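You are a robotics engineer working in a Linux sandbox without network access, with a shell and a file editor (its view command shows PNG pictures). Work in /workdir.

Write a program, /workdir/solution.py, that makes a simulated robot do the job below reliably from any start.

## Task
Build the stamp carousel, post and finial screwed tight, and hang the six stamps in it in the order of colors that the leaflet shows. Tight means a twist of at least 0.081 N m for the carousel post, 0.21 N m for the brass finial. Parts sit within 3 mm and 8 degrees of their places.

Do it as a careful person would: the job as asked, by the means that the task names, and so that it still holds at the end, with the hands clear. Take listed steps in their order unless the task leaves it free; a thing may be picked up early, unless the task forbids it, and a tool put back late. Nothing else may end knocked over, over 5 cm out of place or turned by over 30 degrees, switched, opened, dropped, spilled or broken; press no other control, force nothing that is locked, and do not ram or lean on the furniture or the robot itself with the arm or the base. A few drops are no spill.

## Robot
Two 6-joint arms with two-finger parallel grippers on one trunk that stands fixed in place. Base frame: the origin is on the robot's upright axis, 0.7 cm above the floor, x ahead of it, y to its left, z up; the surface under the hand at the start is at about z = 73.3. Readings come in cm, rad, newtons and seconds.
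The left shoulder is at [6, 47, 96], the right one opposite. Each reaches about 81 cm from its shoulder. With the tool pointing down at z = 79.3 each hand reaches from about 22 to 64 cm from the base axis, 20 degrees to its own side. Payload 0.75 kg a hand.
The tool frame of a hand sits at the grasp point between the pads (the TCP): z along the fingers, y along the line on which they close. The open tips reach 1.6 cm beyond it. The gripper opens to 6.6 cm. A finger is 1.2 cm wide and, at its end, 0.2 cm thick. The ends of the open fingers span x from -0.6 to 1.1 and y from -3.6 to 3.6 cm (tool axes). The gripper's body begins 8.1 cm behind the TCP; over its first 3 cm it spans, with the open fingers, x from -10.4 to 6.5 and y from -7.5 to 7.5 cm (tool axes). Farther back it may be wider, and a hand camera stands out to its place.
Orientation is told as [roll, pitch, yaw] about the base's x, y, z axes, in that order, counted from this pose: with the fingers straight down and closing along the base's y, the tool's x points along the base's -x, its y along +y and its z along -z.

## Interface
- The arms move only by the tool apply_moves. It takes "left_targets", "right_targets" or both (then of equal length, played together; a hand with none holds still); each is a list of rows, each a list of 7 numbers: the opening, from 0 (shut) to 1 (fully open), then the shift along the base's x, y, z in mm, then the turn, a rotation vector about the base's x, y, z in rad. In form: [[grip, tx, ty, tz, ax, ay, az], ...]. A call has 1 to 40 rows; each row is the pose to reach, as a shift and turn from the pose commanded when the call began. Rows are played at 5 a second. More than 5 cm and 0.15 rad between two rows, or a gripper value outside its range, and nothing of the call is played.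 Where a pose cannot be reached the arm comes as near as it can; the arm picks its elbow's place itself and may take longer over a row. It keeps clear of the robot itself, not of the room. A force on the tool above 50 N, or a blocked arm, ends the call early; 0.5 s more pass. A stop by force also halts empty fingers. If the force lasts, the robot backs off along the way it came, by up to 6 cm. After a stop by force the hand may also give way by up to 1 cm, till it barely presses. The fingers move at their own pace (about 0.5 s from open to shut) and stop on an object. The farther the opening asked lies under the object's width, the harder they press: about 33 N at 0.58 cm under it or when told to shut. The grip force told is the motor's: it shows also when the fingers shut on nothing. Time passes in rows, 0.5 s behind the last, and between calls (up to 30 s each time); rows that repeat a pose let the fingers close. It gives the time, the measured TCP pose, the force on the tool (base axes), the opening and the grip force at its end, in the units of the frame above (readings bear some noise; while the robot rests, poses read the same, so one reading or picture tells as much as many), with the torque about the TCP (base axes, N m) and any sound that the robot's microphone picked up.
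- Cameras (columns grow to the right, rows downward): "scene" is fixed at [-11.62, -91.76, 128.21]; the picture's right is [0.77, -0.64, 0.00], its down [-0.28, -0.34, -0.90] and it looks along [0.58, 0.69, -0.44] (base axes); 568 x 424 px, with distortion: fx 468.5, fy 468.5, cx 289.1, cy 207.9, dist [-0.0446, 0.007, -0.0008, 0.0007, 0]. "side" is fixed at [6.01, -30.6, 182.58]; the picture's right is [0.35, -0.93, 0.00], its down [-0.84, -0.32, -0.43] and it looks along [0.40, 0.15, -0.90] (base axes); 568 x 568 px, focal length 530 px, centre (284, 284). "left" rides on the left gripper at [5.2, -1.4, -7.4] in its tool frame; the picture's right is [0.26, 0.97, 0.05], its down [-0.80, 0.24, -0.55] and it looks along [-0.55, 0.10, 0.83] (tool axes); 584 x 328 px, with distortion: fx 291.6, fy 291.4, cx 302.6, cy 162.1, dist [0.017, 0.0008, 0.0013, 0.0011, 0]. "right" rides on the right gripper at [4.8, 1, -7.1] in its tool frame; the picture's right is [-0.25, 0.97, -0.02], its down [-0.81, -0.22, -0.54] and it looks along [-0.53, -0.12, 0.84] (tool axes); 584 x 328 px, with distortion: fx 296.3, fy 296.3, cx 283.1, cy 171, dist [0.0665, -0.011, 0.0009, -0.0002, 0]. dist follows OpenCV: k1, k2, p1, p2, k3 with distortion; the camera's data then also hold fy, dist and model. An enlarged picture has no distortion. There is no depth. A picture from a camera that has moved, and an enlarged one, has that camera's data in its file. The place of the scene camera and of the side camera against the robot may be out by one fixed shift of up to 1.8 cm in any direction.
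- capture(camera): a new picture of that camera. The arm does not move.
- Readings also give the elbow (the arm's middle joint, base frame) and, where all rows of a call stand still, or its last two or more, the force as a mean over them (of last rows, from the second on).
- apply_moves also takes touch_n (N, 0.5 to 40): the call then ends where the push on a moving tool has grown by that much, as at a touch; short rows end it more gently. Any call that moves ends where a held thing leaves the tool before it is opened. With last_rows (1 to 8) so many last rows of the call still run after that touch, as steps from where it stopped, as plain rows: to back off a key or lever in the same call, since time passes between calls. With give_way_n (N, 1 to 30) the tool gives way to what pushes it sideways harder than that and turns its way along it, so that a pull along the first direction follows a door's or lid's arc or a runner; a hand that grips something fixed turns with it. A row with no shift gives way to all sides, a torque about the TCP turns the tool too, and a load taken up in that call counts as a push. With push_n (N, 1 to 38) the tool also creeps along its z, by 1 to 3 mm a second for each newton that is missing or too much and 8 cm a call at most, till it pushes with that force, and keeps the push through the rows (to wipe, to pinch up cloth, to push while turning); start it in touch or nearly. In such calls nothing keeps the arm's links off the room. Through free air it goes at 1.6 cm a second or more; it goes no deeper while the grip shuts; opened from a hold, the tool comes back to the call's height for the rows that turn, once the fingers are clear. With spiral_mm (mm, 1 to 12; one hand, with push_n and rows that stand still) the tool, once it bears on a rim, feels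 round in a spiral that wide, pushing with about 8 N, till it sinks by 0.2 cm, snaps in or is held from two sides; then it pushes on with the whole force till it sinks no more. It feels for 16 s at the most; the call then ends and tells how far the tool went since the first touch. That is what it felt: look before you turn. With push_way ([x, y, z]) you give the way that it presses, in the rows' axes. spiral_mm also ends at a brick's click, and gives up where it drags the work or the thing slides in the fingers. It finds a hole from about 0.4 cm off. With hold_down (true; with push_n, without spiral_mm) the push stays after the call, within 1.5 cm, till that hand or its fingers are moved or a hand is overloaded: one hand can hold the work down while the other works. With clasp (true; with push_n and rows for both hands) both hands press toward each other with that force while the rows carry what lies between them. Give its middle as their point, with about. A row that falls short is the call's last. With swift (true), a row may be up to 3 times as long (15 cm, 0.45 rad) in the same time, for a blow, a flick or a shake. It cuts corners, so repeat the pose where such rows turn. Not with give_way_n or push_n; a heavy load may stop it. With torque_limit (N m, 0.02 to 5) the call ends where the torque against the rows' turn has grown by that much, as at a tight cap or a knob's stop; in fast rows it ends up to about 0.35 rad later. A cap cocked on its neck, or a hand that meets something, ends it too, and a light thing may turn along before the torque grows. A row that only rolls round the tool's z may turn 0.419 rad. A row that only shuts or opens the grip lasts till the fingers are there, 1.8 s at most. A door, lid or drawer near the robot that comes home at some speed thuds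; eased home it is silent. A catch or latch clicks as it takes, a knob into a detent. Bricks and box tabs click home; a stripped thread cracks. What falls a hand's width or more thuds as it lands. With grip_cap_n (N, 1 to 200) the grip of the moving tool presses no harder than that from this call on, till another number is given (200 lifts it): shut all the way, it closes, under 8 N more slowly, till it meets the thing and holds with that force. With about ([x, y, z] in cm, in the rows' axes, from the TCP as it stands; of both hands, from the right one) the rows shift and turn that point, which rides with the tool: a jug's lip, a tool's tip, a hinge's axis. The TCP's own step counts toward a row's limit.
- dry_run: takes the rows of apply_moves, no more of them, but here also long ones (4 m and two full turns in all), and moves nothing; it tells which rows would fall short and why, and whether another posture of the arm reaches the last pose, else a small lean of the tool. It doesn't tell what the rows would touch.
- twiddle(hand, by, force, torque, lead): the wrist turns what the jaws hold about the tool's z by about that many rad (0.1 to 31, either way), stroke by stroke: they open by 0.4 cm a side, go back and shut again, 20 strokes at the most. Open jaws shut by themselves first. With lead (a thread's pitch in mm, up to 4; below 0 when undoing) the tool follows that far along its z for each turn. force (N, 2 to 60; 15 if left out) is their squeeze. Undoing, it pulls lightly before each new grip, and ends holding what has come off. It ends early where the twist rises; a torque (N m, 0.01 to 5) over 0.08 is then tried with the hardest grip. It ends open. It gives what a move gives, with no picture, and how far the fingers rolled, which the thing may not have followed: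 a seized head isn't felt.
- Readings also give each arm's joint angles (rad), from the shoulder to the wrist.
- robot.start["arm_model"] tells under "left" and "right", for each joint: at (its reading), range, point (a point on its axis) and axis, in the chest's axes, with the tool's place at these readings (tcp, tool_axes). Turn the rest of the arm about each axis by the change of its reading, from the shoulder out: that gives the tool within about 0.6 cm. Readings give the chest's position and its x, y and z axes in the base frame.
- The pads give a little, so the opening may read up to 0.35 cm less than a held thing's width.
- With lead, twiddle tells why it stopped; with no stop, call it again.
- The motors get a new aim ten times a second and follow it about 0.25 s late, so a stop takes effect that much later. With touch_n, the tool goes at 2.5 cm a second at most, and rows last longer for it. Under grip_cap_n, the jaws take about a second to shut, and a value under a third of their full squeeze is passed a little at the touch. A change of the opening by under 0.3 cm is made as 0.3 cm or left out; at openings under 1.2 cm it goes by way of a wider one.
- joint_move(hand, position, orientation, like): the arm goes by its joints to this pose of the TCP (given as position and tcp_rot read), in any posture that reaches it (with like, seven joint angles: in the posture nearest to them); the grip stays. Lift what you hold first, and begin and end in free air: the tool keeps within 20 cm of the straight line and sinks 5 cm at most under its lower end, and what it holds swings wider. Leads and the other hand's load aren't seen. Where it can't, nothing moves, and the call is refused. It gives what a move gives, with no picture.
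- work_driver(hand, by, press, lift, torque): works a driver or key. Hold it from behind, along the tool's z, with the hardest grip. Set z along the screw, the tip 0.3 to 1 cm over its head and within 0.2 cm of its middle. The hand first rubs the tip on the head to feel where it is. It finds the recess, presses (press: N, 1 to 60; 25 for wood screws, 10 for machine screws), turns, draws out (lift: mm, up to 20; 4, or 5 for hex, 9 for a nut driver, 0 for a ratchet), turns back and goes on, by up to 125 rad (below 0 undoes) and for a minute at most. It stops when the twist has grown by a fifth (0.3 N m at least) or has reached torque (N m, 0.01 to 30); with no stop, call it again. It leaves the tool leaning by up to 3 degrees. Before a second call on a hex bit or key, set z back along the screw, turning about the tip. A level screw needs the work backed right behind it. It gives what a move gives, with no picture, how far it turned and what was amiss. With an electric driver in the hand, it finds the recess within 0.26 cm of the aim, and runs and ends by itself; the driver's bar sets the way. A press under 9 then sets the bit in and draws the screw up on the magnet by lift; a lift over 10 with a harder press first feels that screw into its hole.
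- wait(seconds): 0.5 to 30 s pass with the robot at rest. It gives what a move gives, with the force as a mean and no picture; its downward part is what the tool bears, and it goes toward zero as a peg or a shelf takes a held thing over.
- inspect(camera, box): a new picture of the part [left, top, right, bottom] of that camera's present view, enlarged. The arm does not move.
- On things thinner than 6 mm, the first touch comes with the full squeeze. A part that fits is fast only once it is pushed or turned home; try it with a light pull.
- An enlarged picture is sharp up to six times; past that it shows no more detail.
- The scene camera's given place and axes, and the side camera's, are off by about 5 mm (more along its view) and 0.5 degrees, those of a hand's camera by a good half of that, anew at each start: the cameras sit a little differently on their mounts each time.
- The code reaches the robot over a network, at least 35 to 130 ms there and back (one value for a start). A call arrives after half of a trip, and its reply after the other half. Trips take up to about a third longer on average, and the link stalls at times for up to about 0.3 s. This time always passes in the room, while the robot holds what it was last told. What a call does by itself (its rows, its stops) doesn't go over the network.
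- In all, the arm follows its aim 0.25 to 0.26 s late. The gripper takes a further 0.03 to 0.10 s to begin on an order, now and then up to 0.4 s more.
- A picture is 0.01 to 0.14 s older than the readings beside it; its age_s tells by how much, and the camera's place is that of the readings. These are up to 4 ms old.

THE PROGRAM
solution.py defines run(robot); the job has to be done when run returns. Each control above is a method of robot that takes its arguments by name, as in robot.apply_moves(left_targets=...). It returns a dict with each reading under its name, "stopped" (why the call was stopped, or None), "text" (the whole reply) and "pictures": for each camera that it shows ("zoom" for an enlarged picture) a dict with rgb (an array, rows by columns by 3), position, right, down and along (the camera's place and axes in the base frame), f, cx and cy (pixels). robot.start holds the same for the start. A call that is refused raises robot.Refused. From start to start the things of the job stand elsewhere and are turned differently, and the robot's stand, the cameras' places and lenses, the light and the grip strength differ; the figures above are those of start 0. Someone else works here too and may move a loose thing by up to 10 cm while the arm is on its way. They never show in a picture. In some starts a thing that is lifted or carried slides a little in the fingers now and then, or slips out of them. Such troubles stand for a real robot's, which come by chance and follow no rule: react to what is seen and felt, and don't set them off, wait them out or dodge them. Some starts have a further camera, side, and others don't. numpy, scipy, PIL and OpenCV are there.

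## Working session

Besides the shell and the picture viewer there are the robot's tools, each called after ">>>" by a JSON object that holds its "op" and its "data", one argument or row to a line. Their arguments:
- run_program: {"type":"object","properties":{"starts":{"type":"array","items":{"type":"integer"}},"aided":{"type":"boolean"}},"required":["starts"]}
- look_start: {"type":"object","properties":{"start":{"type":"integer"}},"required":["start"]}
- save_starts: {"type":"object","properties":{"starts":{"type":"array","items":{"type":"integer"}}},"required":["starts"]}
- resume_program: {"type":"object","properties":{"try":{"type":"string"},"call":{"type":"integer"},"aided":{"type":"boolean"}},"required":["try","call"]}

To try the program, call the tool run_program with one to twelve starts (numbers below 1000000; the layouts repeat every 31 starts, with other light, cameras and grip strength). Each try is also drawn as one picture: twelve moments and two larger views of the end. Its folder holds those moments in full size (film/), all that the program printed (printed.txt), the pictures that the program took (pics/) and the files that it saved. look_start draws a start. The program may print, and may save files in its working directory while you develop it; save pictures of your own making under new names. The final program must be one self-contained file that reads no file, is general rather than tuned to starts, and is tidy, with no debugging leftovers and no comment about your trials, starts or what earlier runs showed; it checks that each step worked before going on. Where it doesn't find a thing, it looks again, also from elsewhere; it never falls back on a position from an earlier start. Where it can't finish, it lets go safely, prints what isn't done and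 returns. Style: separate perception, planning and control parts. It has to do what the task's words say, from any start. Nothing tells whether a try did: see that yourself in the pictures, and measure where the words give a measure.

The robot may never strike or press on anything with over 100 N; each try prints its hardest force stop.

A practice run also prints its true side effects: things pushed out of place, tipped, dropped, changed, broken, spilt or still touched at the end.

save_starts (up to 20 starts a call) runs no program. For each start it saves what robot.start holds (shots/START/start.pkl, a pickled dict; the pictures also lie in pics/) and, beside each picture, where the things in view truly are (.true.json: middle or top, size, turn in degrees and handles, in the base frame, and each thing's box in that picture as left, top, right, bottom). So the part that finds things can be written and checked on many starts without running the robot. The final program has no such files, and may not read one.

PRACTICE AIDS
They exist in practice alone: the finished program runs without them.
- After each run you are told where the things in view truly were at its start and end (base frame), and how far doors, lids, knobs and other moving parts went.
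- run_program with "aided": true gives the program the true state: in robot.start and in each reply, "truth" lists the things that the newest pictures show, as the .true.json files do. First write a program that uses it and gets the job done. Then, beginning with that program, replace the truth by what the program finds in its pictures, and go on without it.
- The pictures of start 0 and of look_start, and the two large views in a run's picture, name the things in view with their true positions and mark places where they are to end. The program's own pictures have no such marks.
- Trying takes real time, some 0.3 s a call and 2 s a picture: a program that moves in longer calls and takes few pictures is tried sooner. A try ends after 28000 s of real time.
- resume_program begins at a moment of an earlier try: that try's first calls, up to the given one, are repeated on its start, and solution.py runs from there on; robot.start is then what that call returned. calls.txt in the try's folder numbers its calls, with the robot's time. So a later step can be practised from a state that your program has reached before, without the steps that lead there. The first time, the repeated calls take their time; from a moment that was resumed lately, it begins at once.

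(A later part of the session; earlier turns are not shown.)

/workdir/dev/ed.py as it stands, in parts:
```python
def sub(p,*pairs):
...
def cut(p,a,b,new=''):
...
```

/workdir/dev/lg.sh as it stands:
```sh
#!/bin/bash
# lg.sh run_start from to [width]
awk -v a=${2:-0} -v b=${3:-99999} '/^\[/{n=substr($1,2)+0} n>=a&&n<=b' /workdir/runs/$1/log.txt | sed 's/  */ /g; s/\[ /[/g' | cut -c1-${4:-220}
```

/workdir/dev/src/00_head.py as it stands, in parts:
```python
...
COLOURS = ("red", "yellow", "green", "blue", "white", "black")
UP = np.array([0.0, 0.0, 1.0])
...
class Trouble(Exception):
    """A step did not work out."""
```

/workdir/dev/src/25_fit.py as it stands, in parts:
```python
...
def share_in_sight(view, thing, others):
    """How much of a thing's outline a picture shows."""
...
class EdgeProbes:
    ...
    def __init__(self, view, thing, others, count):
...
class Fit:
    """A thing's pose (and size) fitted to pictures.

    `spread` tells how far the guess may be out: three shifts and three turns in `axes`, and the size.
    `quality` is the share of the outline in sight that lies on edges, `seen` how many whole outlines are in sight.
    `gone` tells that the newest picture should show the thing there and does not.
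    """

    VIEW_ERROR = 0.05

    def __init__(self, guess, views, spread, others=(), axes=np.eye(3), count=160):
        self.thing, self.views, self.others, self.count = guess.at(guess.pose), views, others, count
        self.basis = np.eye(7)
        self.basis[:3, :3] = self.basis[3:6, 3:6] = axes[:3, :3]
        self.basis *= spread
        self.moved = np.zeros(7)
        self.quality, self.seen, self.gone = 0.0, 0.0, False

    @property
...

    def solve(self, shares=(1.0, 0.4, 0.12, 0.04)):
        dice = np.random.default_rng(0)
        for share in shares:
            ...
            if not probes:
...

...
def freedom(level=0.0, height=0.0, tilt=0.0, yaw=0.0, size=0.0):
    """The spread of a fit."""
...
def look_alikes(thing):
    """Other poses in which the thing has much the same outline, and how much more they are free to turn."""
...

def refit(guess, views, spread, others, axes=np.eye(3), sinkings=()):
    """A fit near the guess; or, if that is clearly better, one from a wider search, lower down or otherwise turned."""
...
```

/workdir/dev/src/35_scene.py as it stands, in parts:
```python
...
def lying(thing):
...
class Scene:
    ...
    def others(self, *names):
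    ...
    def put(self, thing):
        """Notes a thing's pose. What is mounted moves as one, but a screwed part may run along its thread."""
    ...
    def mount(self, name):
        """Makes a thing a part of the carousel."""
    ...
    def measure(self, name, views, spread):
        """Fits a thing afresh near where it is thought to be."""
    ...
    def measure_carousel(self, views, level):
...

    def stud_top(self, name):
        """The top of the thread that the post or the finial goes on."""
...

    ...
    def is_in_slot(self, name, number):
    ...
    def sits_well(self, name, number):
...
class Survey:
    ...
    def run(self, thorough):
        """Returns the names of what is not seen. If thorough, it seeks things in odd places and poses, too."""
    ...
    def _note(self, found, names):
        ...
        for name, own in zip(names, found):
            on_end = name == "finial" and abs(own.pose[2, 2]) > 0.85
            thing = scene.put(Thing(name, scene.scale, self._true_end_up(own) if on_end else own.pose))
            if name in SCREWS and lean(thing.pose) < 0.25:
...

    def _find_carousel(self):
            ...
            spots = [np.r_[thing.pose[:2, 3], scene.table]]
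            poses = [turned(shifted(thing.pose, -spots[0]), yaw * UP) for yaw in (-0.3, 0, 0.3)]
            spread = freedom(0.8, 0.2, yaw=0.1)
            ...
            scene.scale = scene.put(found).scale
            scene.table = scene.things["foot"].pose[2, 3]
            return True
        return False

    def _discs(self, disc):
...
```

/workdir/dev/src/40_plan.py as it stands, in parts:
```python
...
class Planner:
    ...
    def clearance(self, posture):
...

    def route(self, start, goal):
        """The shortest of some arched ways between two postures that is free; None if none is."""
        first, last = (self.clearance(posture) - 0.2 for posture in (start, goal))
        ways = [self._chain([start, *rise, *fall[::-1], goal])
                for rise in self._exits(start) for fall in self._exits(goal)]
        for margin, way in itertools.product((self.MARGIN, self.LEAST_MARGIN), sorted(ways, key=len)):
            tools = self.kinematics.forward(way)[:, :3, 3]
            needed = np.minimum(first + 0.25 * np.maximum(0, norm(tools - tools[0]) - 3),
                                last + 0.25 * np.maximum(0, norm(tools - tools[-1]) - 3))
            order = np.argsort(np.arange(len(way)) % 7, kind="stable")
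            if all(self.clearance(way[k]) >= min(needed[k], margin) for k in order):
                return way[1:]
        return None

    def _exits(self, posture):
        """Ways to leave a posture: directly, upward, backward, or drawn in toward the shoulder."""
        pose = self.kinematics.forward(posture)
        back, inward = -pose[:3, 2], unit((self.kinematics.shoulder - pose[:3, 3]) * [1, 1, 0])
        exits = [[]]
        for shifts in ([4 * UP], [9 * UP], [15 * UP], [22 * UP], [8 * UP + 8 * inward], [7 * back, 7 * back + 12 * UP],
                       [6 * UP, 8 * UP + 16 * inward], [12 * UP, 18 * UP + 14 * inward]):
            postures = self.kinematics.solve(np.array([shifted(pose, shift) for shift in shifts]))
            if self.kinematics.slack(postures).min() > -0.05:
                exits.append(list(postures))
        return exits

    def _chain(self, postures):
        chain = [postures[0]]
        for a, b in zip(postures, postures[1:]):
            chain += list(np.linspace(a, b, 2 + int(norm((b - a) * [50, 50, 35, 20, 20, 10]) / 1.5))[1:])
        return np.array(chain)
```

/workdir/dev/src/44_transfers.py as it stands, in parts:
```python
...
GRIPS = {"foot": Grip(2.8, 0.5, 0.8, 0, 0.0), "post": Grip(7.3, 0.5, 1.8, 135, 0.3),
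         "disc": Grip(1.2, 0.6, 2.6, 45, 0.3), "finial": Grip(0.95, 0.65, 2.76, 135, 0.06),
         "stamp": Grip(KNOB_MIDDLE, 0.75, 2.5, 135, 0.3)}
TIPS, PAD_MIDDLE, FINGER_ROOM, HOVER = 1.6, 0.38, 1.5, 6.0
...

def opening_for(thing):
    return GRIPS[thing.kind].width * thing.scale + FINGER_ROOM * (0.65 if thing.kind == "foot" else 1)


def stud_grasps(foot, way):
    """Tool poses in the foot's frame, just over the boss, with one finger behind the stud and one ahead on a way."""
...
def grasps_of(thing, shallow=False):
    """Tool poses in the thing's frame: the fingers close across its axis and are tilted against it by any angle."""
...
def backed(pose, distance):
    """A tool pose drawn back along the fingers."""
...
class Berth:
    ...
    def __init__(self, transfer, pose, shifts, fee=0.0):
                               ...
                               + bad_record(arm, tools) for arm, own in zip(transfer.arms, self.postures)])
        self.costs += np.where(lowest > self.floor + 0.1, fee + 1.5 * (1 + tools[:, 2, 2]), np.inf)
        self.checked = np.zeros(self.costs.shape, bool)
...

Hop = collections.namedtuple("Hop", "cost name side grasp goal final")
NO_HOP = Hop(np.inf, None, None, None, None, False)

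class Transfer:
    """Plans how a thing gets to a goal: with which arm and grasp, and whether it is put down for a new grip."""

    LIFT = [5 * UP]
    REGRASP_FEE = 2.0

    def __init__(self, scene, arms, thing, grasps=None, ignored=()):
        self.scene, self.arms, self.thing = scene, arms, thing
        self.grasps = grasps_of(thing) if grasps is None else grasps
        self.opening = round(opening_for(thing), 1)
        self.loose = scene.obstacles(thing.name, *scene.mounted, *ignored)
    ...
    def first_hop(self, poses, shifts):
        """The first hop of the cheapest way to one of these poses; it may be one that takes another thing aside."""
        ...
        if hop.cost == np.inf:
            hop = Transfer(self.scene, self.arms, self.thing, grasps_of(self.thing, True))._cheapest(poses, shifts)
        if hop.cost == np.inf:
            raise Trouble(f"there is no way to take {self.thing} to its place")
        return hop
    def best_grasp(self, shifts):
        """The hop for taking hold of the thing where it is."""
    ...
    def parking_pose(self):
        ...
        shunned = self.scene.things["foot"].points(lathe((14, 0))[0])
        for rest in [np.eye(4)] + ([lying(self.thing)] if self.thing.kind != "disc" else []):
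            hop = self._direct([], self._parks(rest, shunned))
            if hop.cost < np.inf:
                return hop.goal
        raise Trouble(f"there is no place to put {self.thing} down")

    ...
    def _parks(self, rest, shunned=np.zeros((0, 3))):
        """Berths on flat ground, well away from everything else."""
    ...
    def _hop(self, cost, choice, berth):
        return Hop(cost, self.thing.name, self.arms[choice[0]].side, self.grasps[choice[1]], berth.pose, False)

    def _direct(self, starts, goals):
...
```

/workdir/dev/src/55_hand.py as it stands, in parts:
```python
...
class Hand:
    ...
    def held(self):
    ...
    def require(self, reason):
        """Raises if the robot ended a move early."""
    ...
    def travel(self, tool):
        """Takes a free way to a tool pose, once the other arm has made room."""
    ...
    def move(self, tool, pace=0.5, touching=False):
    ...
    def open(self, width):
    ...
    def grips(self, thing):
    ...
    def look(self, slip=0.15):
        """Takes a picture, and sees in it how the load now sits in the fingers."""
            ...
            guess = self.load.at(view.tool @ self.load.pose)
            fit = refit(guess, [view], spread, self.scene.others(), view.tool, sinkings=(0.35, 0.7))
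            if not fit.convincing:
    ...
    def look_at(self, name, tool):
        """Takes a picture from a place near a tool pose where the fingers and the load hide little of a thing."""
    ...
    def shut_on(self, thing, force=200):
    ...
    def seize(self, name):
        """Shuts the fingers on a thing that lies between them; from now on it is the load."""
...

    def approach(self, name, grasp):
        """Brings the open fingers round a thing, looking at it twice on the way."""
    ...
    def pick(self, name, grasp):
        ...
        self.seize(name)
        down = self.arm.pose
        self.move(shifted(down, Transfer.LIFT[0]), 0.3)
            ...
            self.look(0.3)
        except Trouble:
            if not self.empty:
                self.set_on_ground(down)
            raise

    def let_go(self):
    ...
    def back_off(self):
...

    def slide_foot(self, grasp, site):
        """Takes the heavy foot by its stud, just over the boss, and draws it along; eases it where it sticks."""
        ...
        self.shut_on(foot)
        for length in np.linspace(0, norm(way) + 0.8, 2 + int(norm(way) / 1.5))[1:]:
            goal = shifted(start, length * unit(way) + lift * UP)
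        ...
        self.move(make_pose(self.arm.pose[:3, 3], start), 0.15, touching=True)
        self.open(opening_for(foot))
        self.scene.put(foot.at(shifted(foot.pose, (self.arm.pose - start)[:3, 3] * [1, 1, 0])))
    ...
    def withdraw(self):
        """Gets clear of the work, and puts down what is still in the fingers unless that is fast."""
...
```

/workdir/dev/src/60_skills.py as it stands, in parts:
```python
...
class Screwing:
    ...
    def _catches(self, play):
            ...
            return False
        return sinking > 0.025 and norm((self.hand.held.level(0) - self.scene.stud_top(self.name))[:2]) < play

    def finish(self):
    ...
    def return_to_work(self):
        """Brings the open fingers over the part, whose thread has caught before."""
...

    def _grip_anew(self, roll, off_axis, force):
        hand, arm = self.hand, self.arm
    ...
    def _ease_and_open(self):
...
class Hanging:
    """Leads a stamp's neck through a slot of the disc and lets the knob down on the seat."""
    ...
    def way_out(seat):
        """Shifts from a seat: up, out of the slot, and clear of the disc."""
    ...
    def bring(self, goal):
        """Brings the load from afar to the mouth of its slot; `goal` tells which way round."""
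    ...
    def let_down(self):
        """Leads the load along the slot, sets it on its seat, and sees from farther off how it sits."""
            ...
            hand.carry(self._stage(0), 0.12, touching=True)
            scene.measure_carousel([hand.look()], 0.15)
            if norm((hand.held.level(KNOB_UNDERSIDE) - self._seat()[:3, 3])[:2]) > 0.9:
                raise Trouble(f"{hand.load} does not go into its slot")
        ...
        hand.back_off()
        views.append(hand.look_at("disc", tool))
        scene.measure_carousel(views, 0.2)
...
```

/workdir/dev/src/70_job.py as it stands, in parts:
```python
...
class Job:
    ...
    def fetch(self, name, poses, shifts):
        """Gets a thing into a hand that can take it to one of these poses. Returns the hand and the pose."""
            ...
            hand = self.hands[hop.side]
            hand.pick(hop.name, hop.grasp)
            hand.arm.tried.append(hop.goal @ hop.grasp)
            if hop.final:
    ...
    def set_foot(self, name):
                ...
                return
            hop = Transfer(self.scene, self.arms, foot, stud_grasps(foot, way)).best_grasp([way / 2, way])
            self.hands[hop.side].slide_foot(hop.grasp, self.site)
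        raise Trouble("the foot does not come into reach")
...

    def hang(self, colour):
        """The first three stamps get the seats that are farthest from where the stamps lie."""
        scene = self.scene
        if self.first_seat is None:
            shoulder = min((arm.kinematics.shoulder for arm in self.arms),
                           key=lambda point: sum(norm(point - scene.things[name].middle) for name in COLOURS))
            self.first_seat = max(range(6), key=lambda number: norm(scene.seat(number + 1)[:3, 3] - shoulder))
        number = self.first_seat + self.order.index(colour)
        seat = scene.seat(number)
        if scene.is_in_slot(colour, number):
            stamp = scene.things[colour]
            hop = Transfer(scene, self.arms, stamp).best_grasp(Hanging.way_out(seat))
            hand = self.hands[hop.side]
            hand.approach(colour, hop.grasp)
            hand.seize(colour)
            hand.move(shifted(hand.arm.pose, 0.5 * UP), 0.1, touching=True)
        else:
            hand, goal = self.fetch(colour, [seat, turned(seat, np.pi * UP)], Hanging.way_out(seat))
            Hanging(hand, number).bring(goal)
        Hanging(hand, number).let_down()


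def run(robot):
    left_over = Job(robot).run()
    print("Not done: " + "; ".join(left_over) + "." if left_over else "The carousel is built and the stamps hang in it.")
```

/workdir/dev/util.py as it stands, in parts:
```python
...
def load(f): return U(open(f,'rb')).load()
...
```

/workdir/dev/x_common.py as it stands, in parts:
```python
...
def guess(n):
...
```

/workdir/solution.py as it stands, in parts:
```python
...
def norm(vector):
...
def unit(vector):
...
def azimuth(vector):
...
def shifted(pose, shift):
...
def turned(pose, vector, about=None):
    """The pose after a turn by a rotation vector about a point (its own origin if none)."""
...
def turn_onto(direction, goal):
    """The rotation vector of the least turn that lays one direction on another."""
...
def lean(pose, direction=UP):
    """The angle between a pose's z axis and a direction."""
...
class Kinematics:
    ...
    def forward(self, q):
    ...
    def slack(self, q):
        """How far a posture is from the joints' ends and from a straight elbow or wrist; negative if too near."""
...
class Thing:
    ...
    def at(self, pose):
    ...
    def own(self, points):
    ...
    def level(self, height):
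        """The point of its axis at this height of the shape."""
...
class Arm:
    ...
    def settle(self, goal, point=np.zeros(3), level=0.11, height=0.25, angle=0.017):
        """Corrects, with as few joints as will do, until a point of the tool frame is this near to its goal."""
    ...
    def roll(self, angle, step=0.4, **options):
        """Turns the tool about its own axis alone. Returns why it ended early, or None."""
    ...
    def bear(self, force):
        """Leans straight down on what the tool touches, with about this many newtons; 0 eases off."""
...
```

View /workdir/view/a.png

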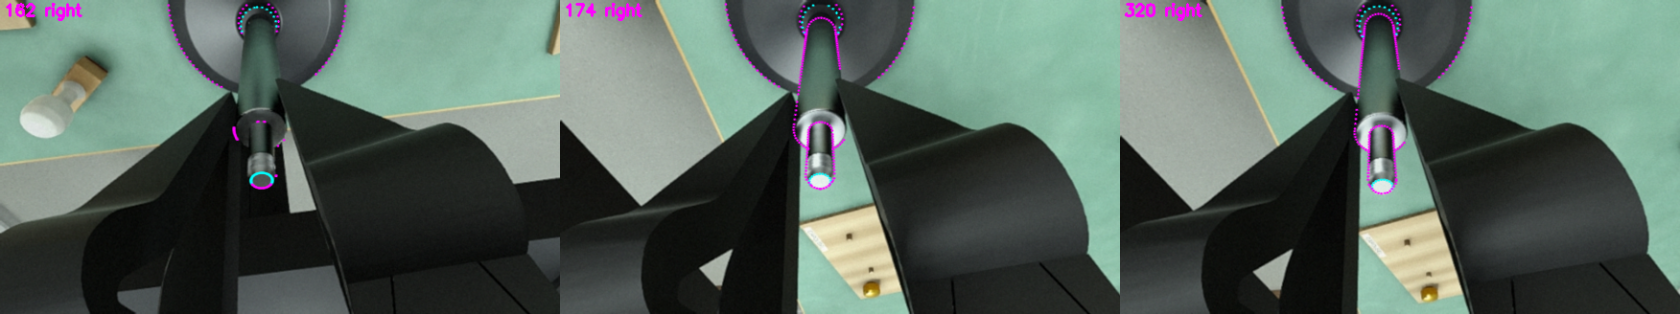

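```bash
cd /workdir/dev && ./lg.sh 034_start13 214 232 150 | grep -v "fit"; ./lg.sh 034_start13 320 400 150 | grep "turn"
```

```text
[214] TROUBLE the thread of the post does not catch
[217] move err [-0.2 -0.2 -2.5] right p[37.29 -8.81 88.65] lean[-0.94 -0.98] F[1. 1.4 -9.4] M[0.25 -0.26 0.03] w1.60 g32
[218] move err [0.4 -0. -2.9] right p[37.34 -8.79 91.11] lean[-0.88 -1.02] F[0. 0.9 -9.6] M[0.26 -0.23 0.02] w1.60 g32
[220] go right [0.3 0.13 1.96 -0. 1.06 -0.03] [-0.9 0.5 -1.7]
[222] in hand [0.05 0.06 2.59] [-0.3 0.4 -57.3] w 1.6
[223] move err [0. -0.4 0.7] right p[40.06 -36.71 86.67] lean[0.09 0.13] F[1.2 0.7 5.9] M[-0.16 0.31 0.03] w1.60 g33
[224] settle True 1 [-1.8 -0.1 0. ]
[225] move err [0.2 0.1 0.7] right p[40. -36.66 85.53] lean[0.19 0.62] F[-3.3 -0.6 4. ] M[-0.07 0.37 -0.05] w1.60 g33
[226] move err [1. 0.4 2.4] right p[40.16 -36.63 85.05] lean[0.21 0.67] F[-0.3 0.3 7.2] M[-0.07 0.45 0. ] w1.60 g33
[227] bear 0 moved [0.2 0.1 0.1] right p[40.18 -36.62 85.06] lean[0.32 0.71] F[-0.7 -2.4 -1. ] M[0.07 0.14 0.01] w1.60 g34
[229] move err [-0.4 1.2 -0.7] right p[40.12 -36.51 87.99] lean[0.28 0.64] F[0.8 1.7 -9.7] M[0.02 -0.37 -0.01] w3.19 g0
[230] move err [-0.1 0.3 -0.5] right p[40.09 -36.52 90.94] lean[0.22 0.66] F[1.4 -0.4 -8. ] M[0.19 -0.31 -0.02] w3.19 g0
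[231] go right [-0.09 -0.39 2.03 0. 1.4 -0. ] [0.5 -0.1 -0.5]
[232] go left [-0.03 -0.06 1.72 0. 1.68 0. ] [-0.6 0.5 0.1]
[333] turn False moved [-1.4 1.4 -1.2] 8 0 6 0 [-3.8 -1.8 4.3] foo[37.7, -8.4, 76.4]/0/0 pos[37.7, -8.4, 83.6]/179/0
[345] turn False moved [-0.1 -0.1 -0.8] 0 6 9 1 [5.8 5.8 9.7] foo[37.7, -8.4, 76.4]/0/0 pos[37.7, -8.4, 83.5]/-90/0
[357] turn False moved [-0.7 -2.1 -0.4] 4 3 4 6 [-6.3 -6.2 -0.2] foo[37.6, -8.7, 76.4]/-1/0 pos[37.6, -8.7, 83.4]/-1/0
[385] turn False moved [-1. 0.1 -0.8] 3 6 -2 4 10 9* 0 5 0 2 3 6 5 -3 0 5 -2 [1.3 -0.2 0.9] foo[37.6, -8.8, 76.4]/-2/0 pos[37.6, -8.8, 83.3]/90/0
```

```bash
cd /workdir/dev && cat > /tmp/e5.py <<'EOF'
import sys;sys.path.insert(0,'/workdir/dev')
from ed import *
p='/workdir/dev/src/25_fit.py'
cut(p,'def refit',None,'''def refit(guess, views, spread, others, axes=np.eye(3), mishaps=()):
    """A fit near the guess; or, if clearly better, one of a look-alike, a wider search or a pose after a mishap."""
    def fit_from(pose, spread, shares=Fit.SHARES):
        return Fit(guess.at(pose), views, spread, others, axes).solve(shares)

    def winner(rivals, margin):
        rival = max([fit, *rivals], key=lambda own: own.evidence)
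        return rival if rival.quality > max(fit.quality + margin, 0.4) else fit

    fit = fit_from(guess.pose, spread)
    if fit.quality < 0.6:
        fit = winner([fit_from(guess.pose, 3 * spread, (*Fit.SHARES, 0.015))]
                     + [fit_from(pose, spread) for pose in mishaps], 0.12)
    if fit.quality < 0.8:
        fit = winner([fit_from(pose, spread + more) for pose, more in look_alikes(fit.thing)],
                     0.12 if len(views) > 1 else 0.17)
    return fit


''')
sub(p,('    VIEW_ERROR = 0.05\n','    VIEW_ERROR = 0.05\n    SHARES = (1.0, 0.4, 0.12, 0.04)     # of the spread, over which one round after the other searches\n'),
('shares=(1.0, 0.4, 0.12, 0.04)','shares=SHARES'))

p='/workdir/dev/src/35_scene.py'
sub(p,('''            on_end = name == "finial" and abs(own.pose[2, 2]) > 0.85
''','''            on_end = name == "finial" and abs(own.pose[2, 2]) > 0.92
'''),
('''    def stud_top(self, name):''','''    def count_seats(self, views):
        """The disc looks the same after a sixth of a turn; the stamps in it tell how it stands."""
        hung, centre = [self.things[name] for name in self.mounted if name in COLOURS], self.things["disc"].middle

        def evidence(turn):
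            stamps = [stamp.at(turned(stamp.pose, turn, centre)) for stamp in hung]
            return sum(Fit(stamp, views, freedom(0.15, 0.1), self.others(*COLOURS), count=70).solve().evidence
                       for stamp in stamps) - 0.15 * turn.any()

        turn = max((k * np.pi / 3 * UP for k in range(6)), key=evidence)
        self.put(self.things["disc"].at(turned(self.things["disc"].pose, turn, centre)))

    def stud_top(self, name):'''),
('''            scene.table = scene.things["foot"].pose[2, 3]
''','''            scene.table = scene.things["foot"].pose[2, 3]
            if "disc" in scene.mounted:
                scene.count_seats(self.views)
'''),
('for yaw in (-0.3, 0, 0.3)]','for yaw in np.linspace(-0.4, 0.4, 5)]'))

p='/workdir/dev/src/44_transfers.py'
sub(p,('''def opening_for(thing):
    return GRIPS[thing.kind].width * thing.scale + FINGER_ROOM * (0.65 if thing.kind == "foot" else 1)
''','''def opening_for(thing, tight=False):
    return GRIPS[thing.kind].width * thing.scale + FINGER_ROOM * (0.65 if tight else 1)


def slipped(thing, tool):
    """Poses into which a thing may have slid or swung between the fingers."""
    swing = tool[:3, 1] * (tool[:3, 1] @ turn_onto(thing.pose[:3, 2], UP))
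    shares = np.linspace(0, 1, 1 + int(norm(swing) / 0.2))[1:]
    return ([shifted(thing.pose, -down * UP) for down in (0.35, 0.7)]
            + [turned(thing.pose, share * swing, thing.level(GRIPS[thing.kind].height)) for share in shares])
'''),
('lowest > self.floor + 0.1, fee + 1.5 * (1 + tools[:, 2, 2]), np.inf)','lowest > self.floor + (-0.15 if transfer.tight else 0.1),\n                               fee + 1.5 * (1 + tools[:, 2, 2]) + 3 * np.maximum(0, self.floor + 0.1 - lowest), np.inf)'),
('"cost name side grasp goal final")','"cost name side grasp opening goal final")'),
('Hop(np.inf, None, None, None, None, False)','Hop(np.inf, None, None, None, None, None, False)'),
('''    def __init__(self, scene, arms, thing, grasps=None, ignored=()):
        self.scene, self.arms, self.thing = scene, arms, thing
        self.grasps = grasps_of(thing) if grasps is None else grasps
        self.opening = round(opening_for(thing), 1)''','''    def __init__(self, scene, arms, thing, grasps=None, ignored=(), tight=False):
        self.scene, self.arms, self.thing, self.tight = scene, arms, thing, tight
        self.grasps = grasps_of(thing, tight) if grasps is None else grasps
        self.opening = round(opening_for(thing, tight), 1)'''),
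('''and whether it is put down for a new grip."""''','''and whether it is put down for a new grip.

    A `tight` transfer makes do with a narrow opening and the very tips of the fingers.
    """'''),
('self.thing, grasps_of(self.thing, True))._cheapest','self.thing, tight=True)._cheapest'),
('raise Trouble(f"there is no way to take {self.thing} to its place")','raise OutOfReach(f"there is no way to take {self.thing} to its place")'),
('''        return Hop(cost, self.thing.name, self.arms[choice[0]].side, self.grasps[choice[1]], berth.pose, False)''',
'''        arm, grasp = choice
        return Hop(cost, self.thing.name, self.arms[arm].side, self.grasps[grasp], self.opening, berth.pose, False)'''),
('''        for rest in [np.eye(4)] + ([lying(self.thing)] if self.thing.kind != "disc" else []):
            hop = self._direct([], self._parks(rest, shunned))
            if hop.cost < np.inf:
                return hop.goal
''','''        rests = [np.eye(4)] + ([lying(self.thing)] if self.thing.kind != "disc" else [])
        for finger_room, rest in itertools.product((0 * UP, 1.6 * UP), rests):
            hop = self._direct([], self._parks(shifted(rest, finger_room), shunned))
            if hop.cost < np.inf:
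                return shifted(hop.goal, -finger_room)
'''))
sub('/workdir/dev/src/00_head.py',('''did not work out."""
''','''did not work out."""


class OutOfReach(Trouble):
    """No arm can take a thing to where it is wanted."""


class Surprise(Trouble):
    """From near by, a thing is seen to lie otherwise than the plan has it."""
'''))

p='/workdir/dev/src/55_hand.py'
sub(p,('view.tool, sinkings=(0.35, 0.7))','view.tool, slipped(guess, view.tool))'))
cut(p,'    def approach(','        down = self.arm.pose','''    def approach(self, hop):
        """Brings the open fingers round a thing, looking at it twice on the way."""
        planned, views = self.scene.things[hop.name].pose, []

        def tool_as_seen(level, height):
            views.append(self.look())
            thing = self.scene.measure(hop.name, views, freedom(level, height, 0.03 * (lean(planned) > 0.01), 0.05))
            if lean(thing.pose, planned[:3, 2]) > 0.3:
                raise Surprise(f"{thing} leans otherwise than it seemed to")
            return thing.pose @ hop.grasp

        self.arm.tried.append(planned @ hop.grasp)
        self.open(hop.opening)
        self.travel(backed(planned @ hop.grasp, HOVER))
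        tool = tool_as_seen(0.5, 0.15)
        self.move(backed(tool, HOVER / 2))
        self.move(tool, 0.3)
        self.arm.settle(tool_as_seen(0.2, 0.2), TIPS * UP, 0.1, 0.12)

    def pick(self, hop):
        """Grips a thing and lifts it; it goes back if it is then not seen in the fingers."""
        self.approach(hop)
        self.seize(hop.name)
''')
cut(p,'    def slide_foot','        for length in','''    def slide_foot(self, hop, site):
        """Takes the heavy foot by its stud, right over the boss, and draws it along; eases it where it sticks."""
        self.approach(hop)
        foot = self.scene.things["foot"]
        self.move(shifted(self.arm.pose, -0.55 * UP), 0.1, touching=True)
        self.shut_on(foot)
        self.require(self.arm.bear(0))
        start, way, lift = self.arm.pose, (site - foot.level(0)) * [1, 1, 0], 0.05
''')
sub(p,('self.open(opening_for(foot))','self.open(hop.opening)'))

p='/workdir/dev/src/60_skills.py'
sub(p,('''        return sinking > 0.025 and norm((self.hand.held.level(0) - self.scene.stud_top(self.name))[:2]) < play
''','''        mouth = self.hand.held.level(0) - self.scene.stud_top(self.name)
        return sinking > 0.025 and norm(mouth[:2]) < play + 0.2 * (mouth[2] < -0.2)
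'''),
('''        except Trouble:
            return False
''','''        except Trouble:
            if not self.hand.grips(self.hand.load):
                raise
            return False
'''),
('''            scene.measure_carousel([hand.look()], 0.15)
''','''            view = hand.look()
            if share_in_sight(view, scene.things["disc"], scene.others("disc")) > 0.08:
                scene.measure_carousel([view], 0.15)
'''),
('''    def _grip_anew(self''','''    def turn_carousel(self, angle):
        """Turns the whole carousel clockwise by its tight finial, for a stroke at most."""
        self.return_to_work()
        self._grip_anew(self.FIRST_ROLL, self.screw.off_axis, 200)
        count = int(np.ceil(min(angle, self.STROKE) / 0.8))
        for step in [min(angle, self.STROKE) / count] * count:
            self.hand.require(self.arm.bear(0) or self.arm.roll(step, 0.1))
            disc = self.scene.things["disc"]
            self.scene.put(disc.at(turned(disc.pose, -step * UP)))
            self.scene.measure_carousel([self.hand.look()], 0.4)
        self._ease_and_open()
        self.hand.back_off()
        self.scene.measure_carousel([self.hand.look()], 0.4)

    def _grip_anew(self'''))
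cut(p,'        views.append(hand.look_at("disc", tool))',None,'''        for sight in ("disc", name):
            views.append(hand.look_at(sight, tool))
            scene.measure_carousel(views, 0.2)
            scene.measure(name, views, freedom(0.15, 0.1, yaw=0.06))
            if scene.sits_well(name, self.number):
                return scene.mount(name)
        raise Trouble(f"{scene.things[name]} does not sit well")


''')

p='/workdir/dev/src/70_job.py'
cut(p,'            hand.pick(hop.name, hop.grasp)','            hand.arm.tried.append','''            try:
                hand.pick(hop)
            except Surprise:
                hand.withdraw()
                continue
''')
sub(p,('''            hop = Transfer(self.scene, self.arms, foot, stud_grasps(foot, way)).best_grasp([way / 2, way])
            self.hands[hop.side].slide_foot(hop.grasp, self.site)''','''            hop = Transfer(self.scene, self.arms, foot, stud_grasps(foot, way), tight=True).best_grasp([way / 2, way])
            self.hands[hop.side].slide_foot(hop, self.site)'''))
cut(p,'    def hang(self','def run(robot)','''    def hang(self, colour):
        scene = self.scene
        stamps = [scene.things[name].middle for name in COLOURS if name in scene.things and name not in scene.mounted]
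        shoulder = min((arm.kinematics.shoulder for arm in self.arms), key=lambda point: norm(stamps - point).sum())
        if self.first_seat is None:     # the far seats are filled first, while no stamps hang in the way
            self.first_seat = max(range(6), key=lambda number: norm(scene.seat(number + 1)[:3, 3] - shoulder))
        number = self.first_seat + self.order.index(colour)
        try:
            hand = self.get_to_slot(colour, number)
        except OutOfReach:
            angle = azimuth(scene.seat(number + 1)[:3, 1]) - azimuth(shoulder - scene.things["disc"].middle)
            if np.cos(angle) > 0.8:
                raise
            self.screwing.turn_carousel(angle % (2 * np.pi))
            hand = self.get_to_slot(colour, number)
        Hanging(hand, number).let_down()

    def get_to_slot(self, colour, number):
        """Returns a hand that holds the stamp before its slot, or in it."""
        seat = self.scene.seat(number)
        if self.scene.is_in_slot(colour, number):
            hop = Transfer(self.scene, self.arms, self.scene.things[colour]).best_grasp(Hanging.way_out(seat))
            hand = self.hands[hop.side]
            hand.approach(hop)
            hand.seize(colour)
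            hand.move(shifted(hand.arm.pose, 0.5 * UP), 0.1, touching=True)
        else:
            hand, goal = self.fetch(colour, [seat, turned(seat, np.pi * UP)], Hanging.way_out(seat))
            Hanging(hand, number).bring(goal)
        return hand


''')

p='/workdir/dev/src/40_plan.py'
cut(p,'    def route(self','    def _chain','''    def route(self, start, goal):
        """The shortest of some arched ways between two postures that is free; None if none is."""
        first, last = (self.clearance(posture) - 0.2 for posture in (start, goal))
        for margin, roundabout in ((self.MARGIN, False), (self.LEAST_MARGIN, False), (self.LEAST_MARGIN, True)):
            ways = [self._chain([start, *rise, *fall[::-1], goal]) for rise, fall
                    in itertools.product(self._exits(start, roundabout), self._exits(goal, roundabout))]
            for way in sorted(ways, key=len):
                tools = self.kinematics.forward(way)[:, :3, 3]
                needed = np.minimum(first + 0.25 * np.maximum(0, norm(tools - tools[0]) - 3),
                                    last + 0.25 * np.maximum(0, norm(tools - tools[-1]) - 3))
                order = np.argsort(np.arange(len(way)) % 7, kind="stable")
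                if all(self.clearance(way[k]) >= min(needed[k], margin) for k in order):
                    return way[1:]
        return None

    def _exits(self, posture, roundabout):
        """Ways to leave a posture: directly, upward, backward, drawn in toward the shoulder; else also sideways."""
        pose = self.kinematics.forward(posture)
        back, inward = -pose[:3, 2], unit((self.kinematics.shoulder - pose[:3, 3]) * [1, 1, 0])
        ways = [[4 * UP], [9 * UP], [15 * UP], [22 * UP], [8 * UP + 8 * inward], [7 * back, 7 * back + 12 * UP],
                [6 * UP, 8 * UP + 16 * inward], [12 * UP, 18 * UP + 14 * inward]]
        exits = [[]]
        if roundabout:
            asides = [2 * UP + size * np.cross(UP, inward) for size in (-16, -8, 8, 16)]
            ways += [[aside + 3 * inward, aside + 4 * UP + 18 * inward] for aside in asides]
            exits += [[posture - angle * np.eye(6)[1]] for angle in (0.15, 0.3)]
        exits += [list(self.kinematics.solve(np.array([shifted(pose, shift) for shift in way]))) for way in ways]
        return [way for way in exits if all(self.kinematics.slack(own) > -0.05 for own in way)]

''')
EOF
python3 /tmp/e5.py && ./build.sh h_log.py h2.py; cat > /tmp/v.py <<'EOF'
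import sys;sys.path.insert(0,'/workdir/dev')
from util import *
job,T=load('/workdir/runs/034_start9/ck_784.pkl');sc=job.scene
for k in range(3):
    s=sc.seat(job.first_seat+job.order.index('red'));h=Transfer(sc,job.arms,sc.things['red']).first_hop([s,turned(s,np.pi*UP)],Hanging.way_out(s));print(h.cost,h.side,h.opening,h.goal[:3,2:].T,h.final);sc.things['red'].pose=h.goal
    if h.final: break
V={v.number:v for v in load('/workdir/runs/034_start9/views.pkl')}
for k in (460,477,481):
    g=[t for t in V[k].fits if t.name=='disc'][0];f=refit(g,[V[k]],freedom(.3,.15,yaw=.06),[sc.things['finial']]);print(f.quality,np.degrees(azimuth(f.thing.pose[:3,0])))
EOF
python3 /tmp/v.py; python3 -m pyflakes ../solution.py 2>/dev/null | head
```

```text
2552 /workdir/solution.py
7.829648584570361 left 3.6 [[ 0.    1.    0.05]
 [52.   18.84 76.34]] False
2.977691524095479 left 4.2 [[ 0.    0.    1.  ]
 [33.99 -5.03 84.33]] True
0.8074694694356715 14.29944558103297
0.6890726361955916 14.46349736439052
0.7190828853183322 14.497422395778157
```

>>> {"op": "run_program", "data": {
  "starts": [9,14,23,7,8,10,11,12],
  "aided": true
}}

```text
start 9: the program ran to its end; ended at 1345 s after 847 calls; force stops 0; side effects: none; picture: runs/035_start9/film.png
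truly, at the start (base frame, cm): carousel foot middle [39.7, -8.8, 76.1], turned -50.0 degrees; stamp holder disc middle [51.0, -30.7, 75.8], turned 33.0 degrees; white office stamp middle [42.4, 11.6, 78.0], turned -162.0 degrees; yellow office stamp middle [53.4, 14.5, 78.6], turned 19.0 degrees; green office stamp middle [34.2, 13.1, 78.0], turned -145.0 degrees; blue office stamp middle [37.7, 21.6, 78.0], turned 118.0 degrees; red office stamp middle [69.1, 27.9, 75.7], turned 136.0 degrees; black office stamp middle [60.3, 25.5, 78.6], turned 113.0 degrees; carousel post middle [38.1, -35.4, 81.9], turned 62.0 degrees; brass finial middle [48.1, -48.1, 76.1], turned 104.0 degrees
truly, at the end (base frame, cm): carousel foot middle [39.2, -9.7, 76.1], turned -128.0 degrees; stamp holder disc middle [51.0, -30.7, 75.8], turned 33.0 degrees; white office stamp middle [42.4, 11.6, 78.0], turned -162.0 degrees; yellow office stamp middle [53.4, 14.5, 78.6], turned 19.0 degrees; green office stamp middle [34.2, 13.1, 78.0], turned -145.0 degrees; blue office stamp middle [37.7, 21.6, 78.0], turned 118.0 degrees; red office stamp middle [69.1, 27.9, 75.7], turned 136.0 degrees; black office stamp middle [60.3, 25.5, 78.6], turned 113.0 degrees; carousel post middle [39.2, -9.7, 83.9], turned 115.0 degrees; brass finial middle [48.1, -48.1, 76.1], turned 104.0 degrees; carousel board middle [43.2, -45.7, 75.2], turned -96.0 degrees
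Trouble the post is not where it was seen
Trouble the post is not where it was seen
Trouble the post is not where it was seen
Trouble the post is not where it was seen
Trouble the post is not where it was seen
Trouble the post is not where it was seen
Trouble the post is not where it was seen
left: ['screw the post tight', 'put the disc on', 'screw the finial tight', 'hang the green stamp', 'hang the yellow stamp', 'hang the white stamp', 'hang the black stamp', 'hang the red stamp', 'hang the blue stamp']

start 14: the program ran to its end; ended at 2076 s after 1401 calls; force stops 0; side effects: none; picture: runs/035_start14/film.png
truly, at the start (base frame, cm): carousel foot middle [43.9, -3.1, 75.5], turned 140.0 degrees; stamp holder disc middle [50.5, -51.8, 75.3], turned -122.0 degrees; red office stamp middle [53.9, 10.3, 77.4], turned 173.0 degrees; yellow office stamp middle [31.2, 36.1, 77.4], turned 75.0 degrees; green office stamp middle [52.2, 38.7, 78.0], turned 14.0 degrees; blue office stamp middle [31.5, 24.8, 77.4], turned -82.0 degrees; white office stamp middle [59.3, 30.8, 78.0], turned -116.0 degrees; black office stamp middle [44.8, 12.0, 77.4], turned 3.0 degrees; carousel post middle [36.2, -30.6, 81.2], turned -138.0 degrees; brass finial middle [39.0, -26.1, 75.2], turned 173.0 degrees; stamp board middle [48.8, 30.0, 74.1], turned -101.0 degrees; carousel board middle [44.6, -39.8, 74.6], turned -83.0 degrees; carousel leaflet middle [75.7, -4.4, 87.1], turned -88.0 degrees
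truly, at the end (base frame, cm): carousel foot middle [37.7, -7.2, 75.5], turned 133.0 degrees; stamp holder disc middle [37.7, -7.1, 88.3], turned -157.0 degrees; red office stamp middle [37.0, -12.6, 86.8], turned 175.0 degrees; yellow office stamp middle [42.1, -10.5, 86.8], turned -128.0 degrees; green office stamp middle [42.8, -5.0, 86.8], turned -68.0 degrees; blue office stamp middle [38.3, -1.7, 86.8], turned 173.0 degrees; white office stamp middle [33.4, -3.8, 86.8], turned -127.0 degrees; black office stamp middle [32.7, -9.2, 86.8], turned 113.0 degrees; carousel post middle [37.7, -7.2, 83.2], turned -157.0 degrees; brass finial middle [37.7, -7.2, 90.2], turned 33.0 degrees; carousel board middle [44.7, -39.9, 74.6], turned -83.0 degrees; stamp board middle [48.8, 30.0, 74.1], turned -101.0 degrees
Trouble the disc does not come to rest on the post's shoulder
Trouble the fingers missed the finial
Trouble the fingers missed the finial
Trouble no good grip on the yellow stamp was found
left: []

start 23: the program ran to its end; ended at 7034 s after 5611 calls; force stops 0; side effects: none; picture: runs/035_start23/film.png
truly, at the start (base frame, cm): carousel foot middle [52.6, -2.7, 75.1], turned -118.0 degrees; stamp holder disc middle [67.0, -38.0, 74.9], turned -25.0 degrees; red office stamp middle [40.7, 21.7, 76.9], turned -107.0 degrees; yellow office stamp middle [55.5, 42.0, 77.5], turned 161.0 degrees; green office stamp middle [53.4, 15.7, 76.9], turned -102.0 degrees; blue office stamp middle [46.2, 41.5, 77.5], turned -124.0 degrees; white office stamp middle [54.0, 24.1, 77.5], turned -52.0 degrees; black office stamp middle [62.7, 40.8, 77.5], turned -70.0 degrees; carousel post middle [50.0, -25.1, 80.5], turned -73.0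 degrees; brass finial middle [69.6, -22.1, 75.1], turned 19.0 degrees; stamp board middle [56.6, 30.9, 73.8], turned -85.0 degrees; carousel board middle [58.6, -31.3, 74.3], turned -89.0 degrees
truly, at the end (base frame, cm): carousel foot middle [45.9, -10.2, 75.1], turned -135.0 degrees; stamp holder disc middle [45.8, -10.1, 87.2], turned -11.0 degrees; red office stamp middle [52.2, -36.1, 77.5], turned -1.0 degrees; yellow office stamp middle [50.5, 4.0, 76.9], turned 179.0 degrees; green office stamp middle [53.4, 15.7, 76.9], turned -102.0 degrees; blue office stamp middle [45.1, 47.9, 76.9], turned 91.0 degrees; white office stamp middle [51.2, 27.4, 77.5], turned -42.0 degrees; black office stamp middle [56.1, 35.8, 77.5], turned -45.0 degrees; carousel post middle [45.9, -10.2, 82.3], turned 79.0 degrees; brass finial middle [45.9, -10.2, 89.0], turned 127.0 degrees; stamp board middle [56.9, 30.9, 73.8], turned -85.0 degrees; carousel board middle [58.6, -31.2, 74.3], turned -89.0 degrees
Trouble the finial is not where it was seen
Trouble not found: the foot
Trouble not found: the foot
Trouble not found: the foot
Trouble not found: the foot
Trouble not found: the foot
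Trouble not found: the foot
Trouble the right arm has no free way
Trouble not found: the foot
Trouble not found: the foot
Trouble not found: the foot
Trouble not found: the foot
Trouble not found: the foot
Trouble not found: the foot
Trouble the disc is not where it was seen
Trouble not found: the foot
Trouble not found: the foot
Trouble not found: the foot
Trouble not found: the foot
Trouble not found: the foot
Trouble not found: the foot
Trouble the disc is not where it was seen
Trouble not found: the foot
Trouble not found: the foot
Trouble not found: the foot
Trouble not found: the foot
Trouble not found: the foot
Trouble not found: the foot
Trouble the disc is not where it was seen
Trouble not found: the foot
Trouble not found: the foot
Trouble not found: the foot
Trouble not found: the foot
Trouble not found: the foot
Trouble not found: the foot
Trouble the disc is not where it was seen
Trouble not found: the foot
Trouble not found: the foot
Trouble not found: the foot
Trouble not found: the foot
Trouble not found: the foot
Trouble not found: the foot
left: ['hang the green stamp', 'hang the yellow stamp', 'hang the red stamp', 'hang the black stamp', 'hang the white stamp', 'hang the blue stamp']

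start 7: the program ran to its end; ended at 1930 s after 1318 calls; force stops 0; side effects: none; picture: runs/035_start7/film.png
truly, at the start (base frame, cm): carousel foot middle [45.1, -2.2, 76.2], turned 99.0 degrees; stamp holder disc middle [47.4, -36.3, 76.0], turned 83.0 degrees; red office stamp middle [36.1, 9.7, 78.6], turned 137.0 degrees; yellow office stamp middle [40.9, 15.3, 78.6], turned 162.0 degrees; green office stamp middle [56.0, 32.1, 77.9], turned -90.0 degrees; blue office stamp middle [47.2, 28.0, 78.6], turned -99.0 degrees; white office stamp middle [42.6, 9.1, 78.6], turned 173.0 degrees; black office stamp middle [28.6, 31.0, 78.6], turned 150.0 degrees; carousel post middle [31.9, -37.1, 81.5], turned 172.0 degrees; brass finial middle [33.2, -53.8, 76.2], turned -176.0 degrees; stamp board middle [36.6, 19.6, 75.0], turned -91.0 degrees; carousel leaflet middle [69.3, -9.4, 87.9], turned -91.0 degrees; carousel board middle [40.3, -47.1, 75.4], turned -92.0 degrees
truly, at the end (base frame, cm): carousel foot middle [30.5, -6.1, 76.2], turned 68.0 degrees; stamp holder disc middle [30.5, -6.0, 88.0], turned 104.0 degrees; red office stamp middle [26.8, -9.5, 86.6], turned 134.0 degrees; yellow office stamp middle [31.8, -10.9, 86.6], turned -166.0 degrees; green office stamp middle [35.4, -7.4, 86.6], turned -107.0 degrees; blue office stamp middle [34.1, -2.5, 86.6], turned 134.0 degrees; white office stamp middle [29.2, -1.1, 86.6], turned -165.0 degrees; black office stamp middle [25.6, -4.6, 86.6], turned -107.0 degrees; carousel post middle [30.5, -6.1, 83.2], turned 82.0 degrees; brass finial middle [30.5, -6.1, 89.8], turned 22.0 degrees; carousel board middle [40.3, -47.1, 75.4], turned -92.0 degrees; stamp board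 middle [36.7, 19.4, 75.0], turned -91.0 degrees
Trouble the disc is not where it was seen
Trouble the disc is not where it was seen
Trouble the yellow stamp does not go into its slot
Trouble the yellow stamp does not go into its slot
left: []

start 8: the program ran to its end; ended at 1619 s after 1074 calls; force stops 0; side effects: none; picture: runs/035_start8/film.png
truly, at the start (base frame, cm): carousel foot middle [45.3, -6.8, 76.1], turned -94.0 degrees; stamp holder disc middle [51.8, -37.4, 75.7], turned 89.0 degrees; red office stamp middle [57.2, 28.2, 77.8], turned 97.0 degrees; yellow office stamp middle [31.9, 20.9, 77.8], turned -167.0 degrees; green office stamp middle [42.4, 41.0, 77.8], turned 79.0 degrees; blue office stamp middle [42.7, 25.3, 78.3], turned -116.0 degrees; white office stamp middle [44.8, 8.7, 77.8], turned -37.0 degrees; black office stamp middle [51.0, 21.2, 78.3], turned 168.0 degrees; carousel post middle [27.3, -28.6, 81.1], turned -97.0 degrees; brass finial middle [37.3, -29.2, 76.1], turned 49.0 degrees; stamp board middle [45.0, 27.2, 74.9], turned -93.0 degrees; carousel leaflet middle [68.6, -4.9, 87.9], turned -101.0 degrees; carousel board middle [36.7, -37.4, 75.3], turned -92.0 degrees
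truly, at the end (base frame, cm): carousel foot middle [32.0, -6.6, 76.1], turned -119.0 degrees; stamp holder disc middle [32.0, -6.6, 87.3], turned 146.0 degrees; red office stamp middle [31.7, -11.5, 86.0], turned 176.0 degrees; yellow office stamp middle [36.1, -9.4, 86.0], turned -124.0 degrees; green office stamp middle [36.3, -4.4, 86.0], turned 117.0 degrees; blue office stamp middle [32.3, -1.9, 86.0], turned 176.0 degrees; white office stamp middle [27.9, -4.0, 86.0], turned -125.0 degrees; black office stamp middle [27.7, -8.7, 86.0], turned 116.0 degrees; carousel post middle [32.0, -6.6, 82.8], turned 36.0 degrees; brass finial middle [32.0, -6.6, 89.0], turned 1.0 degrees; carousel board middle [36.7, -37.4, 75.3], turned -92.0 degrees; stamp board middle [45.2, 27.2, 74.9], turned -94.0 degrees
Trouble the disc is not where it was seen
Trouble the red stamp does not go into its slot
Trouble the disc is not where it was seen
left: []

start 10: the program ran to its end; ended at 1153 s after 844 calls; force stops 0; side effects: none; picture: runs/035_start10/film.png
truly, at the start (base frame, cm): carousel foot middle [48.2, -6.3, 76.0], turned -5.0 degrees; stamp holder disc middle [43.6, -39.7, 75.8], turned 85.0 degrees; white office stamp middle [43.4, 9.4, 75.6], turned 12.0 degrees; yellow office stamp middle [39.0, 15.1, 78.2], turned -120.0 degrees; green office stamp middle [61.6, 29.5, 77.6], turned -120.0 degrees; blue office stamp middle [62.1, 37.6, 77.6], turned -173.0 degrees; red office stamp middle [31.5, 26.1, 77.6], turned -7.0 degrees; black office stamp middle [62.0, 18.1, 77.6], turned -95.0 degrees; carousel post middle [35.4, -25.0, 80.9], turned 125.0 degrees; brass finial middle [61.1, -32.4, 75.4], turned 68.0 degrees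; stamp board middle [47.0, 24.8, 74.8], turned -87.0 degrees
truly, at the end (base frame, cm): carousel foot middle [35.8, -7.4, 76.0], turned -30.0 degrees; stamp holder disc middle [35.8, -7.3, 87.1], turned 98.0 degrees; white office stamp middle [32.0, -10.3, 85.8], turned -55.0 degrees; yellow office stamp middle [36.4, -12.1, 85.8], turned -170.0 degrees; green office stamp middle [40.2, -9.1, 85.8], turned -112.0 degrees; blue office stamp middle [39.6, -4.3, 85.8], turned 129.0 degrees; red office stamp middle [35.2, -2.6, 85.8], turned -173.0 degrees; black office stamp middle [31.4, -5.5, 85.8], turned -114.0 degrees; carousel post middle [35.8, -7.4, 82.6], turned 18.0 degrees; brass finial middle [35.8, -7.4, 88.7], turned 81.0 degrees; carousel board middle [45.1, -32.4, 75.2], turned -90.0 degrees; stamp board middle [47.3, 24.6, 74.8], turned -87.0 degrees
left: []

start 11: the program ran to its end; ended at 1407 s after 999 calls; force stops 0; side effects: none; picture: runs/035_start11/film.png
truly, at the start (base frame, cm): carousel foot middle [52.4, -10.7, 75.3], turned 10.0 degrees; stamp holder disc middle [58.9, -28.1, 75.1], turned 19.0 degrees; red office stamp middle [47.2, 36.5, 77.0], turned -25.0 degrees; yellow office stamp middle [33.6, 13.9, 77.0], turned 124.0 degrees; green office stamp middle [63.3, 15.7, 77.0], turned 73.0 degrees; blue office stamp middle [42.5, 6.2, 74.9], turned 11.0 degrees; white office stamp middle [62.7, 32.5, 77.0], turned 178.0 degrees; black office stamp middle [32.9, 25.6, 77.0], turned 61.0 degrees; carousel post middle [47.4, -26.7, 80.4], turned -142.0 degrees; brass finial middle [45.1, -52.0, 74.7], turned 77.0 degrees; stamp board middle [48.3, 22.3, 74.1], turned -86.0 degrees; carousel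 board middle [55.3, -35.4, 74.5], turned -81.0 degrees
truly, at the end (base frame, cm): carousel foot middle [40.4, -9.9, 75.3], turned 3.0 degrees; stamp holder disc middle [40.5, -9.9, 86.7], turned 68.0 degrees; red office stamp middle [38.7, -14.4, 85.3], turned -21.0 degrees; yellow office stamp middle [43.5, -13.7, 85.3], turned -138.0 degrees; green office stamp middle [45.3, -9.2, 85.3], turned -82.0 degrees; blue office stamp middle [42.3, -5.3, 85.3], turned -16.0 degrees; white office stamp middle [37.4, -6.1, 85.3], turned -141.0 degrees; black office stamp middle [35.6, -10.6, 85.3], turned -83.0 degrees; carousel post middle [40.4, -9.9, 82.1], turned -67.0 degrees; brass finial middle [40.4, -9.9, 88.3], turned -9.0 degrees; carousel board middle [55.3, -35.4, 74.5], turned -81.0 degrees; stamp board middle [48.3, 22.3, 74.1], turned -86.0 degrees
left: []

start 12: the program ran to its end; ended at 1328 s after 910 calls; force stops 0; side effects: none; picture: runs/035_start12/film.png
truly, at the start (base frame, cm): carousel foot middle [42.3, -21.0, 76.1], turned 20.0 degrees; stamp holder disc middle [53.0, -41.9, 76.0], turned 160.0 degrees; red office stamp middle [43.0, 29.9, 77.8], turned -155.0 degrees; yellow office stamp middle [50.9, 12.0, 78.4], turned 138.0 degrees; green office stamp middle [31.2, 11.7, 77.8], turned -30.0 degrees; blue office stamp middle [60.2, 16.1, 77.8], turned -87.0 degrees; white office stamp middle [59.5, 7.3, 77.8], turned -39.0 degrees; black office stamp middle [31.4, 3.0, 77.8], turned 112.0 degrees; carousel post middle [40.2, -38.8, 81.1], turned -49.0 degrees; brass finial middle [44.0, -53.2, 76.1], turned -47.0 degrees; stamp board middle [46.2, 14.9, 75.0], turned -94.0 degrees; carousel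 board middle [45.2, -46.7, 75.4], turned -95.0 degrees; carousel leaflet middle [75.3, -11.1, 88.0], turned -84.0 degrees
truly, at the end (base frame, cm): carousel foot middle [36.4, -12.4, 76.1], turned -21.0 degrees; stamp holder disc middle [36.4, -12.4, 87.3], turned 165.0 degrees; red office stamp middle [32.9, -15.8, 85.9], turned -46.0 degrees; yellow office stamp middle [37.5, -17.0, 85.9], turned -165.0 degrees; green office stamp middle [41.0, -13.6, 85.9], turned -106.0 degrees; blue office stamp middle [39.7, -9.0, 85.9], turned 135.0 degrees; white office stamp middle [35.1, -7.7, 85.9], turned -169.0 degrees; black office stamp middle [31.6, -11.1, 85.9], turned 75.0 degrees; carousel post middle [36.4, -12.4, 82.8], turned 169.0 degrees; brass finial middle [36.4, -12.4, 88.9], turned 156.0 degrees; carousel board middle [45.1, -46.7, 75.4], turned -95.0 degrees
Trouble the post is not in the fingers
left: []
```

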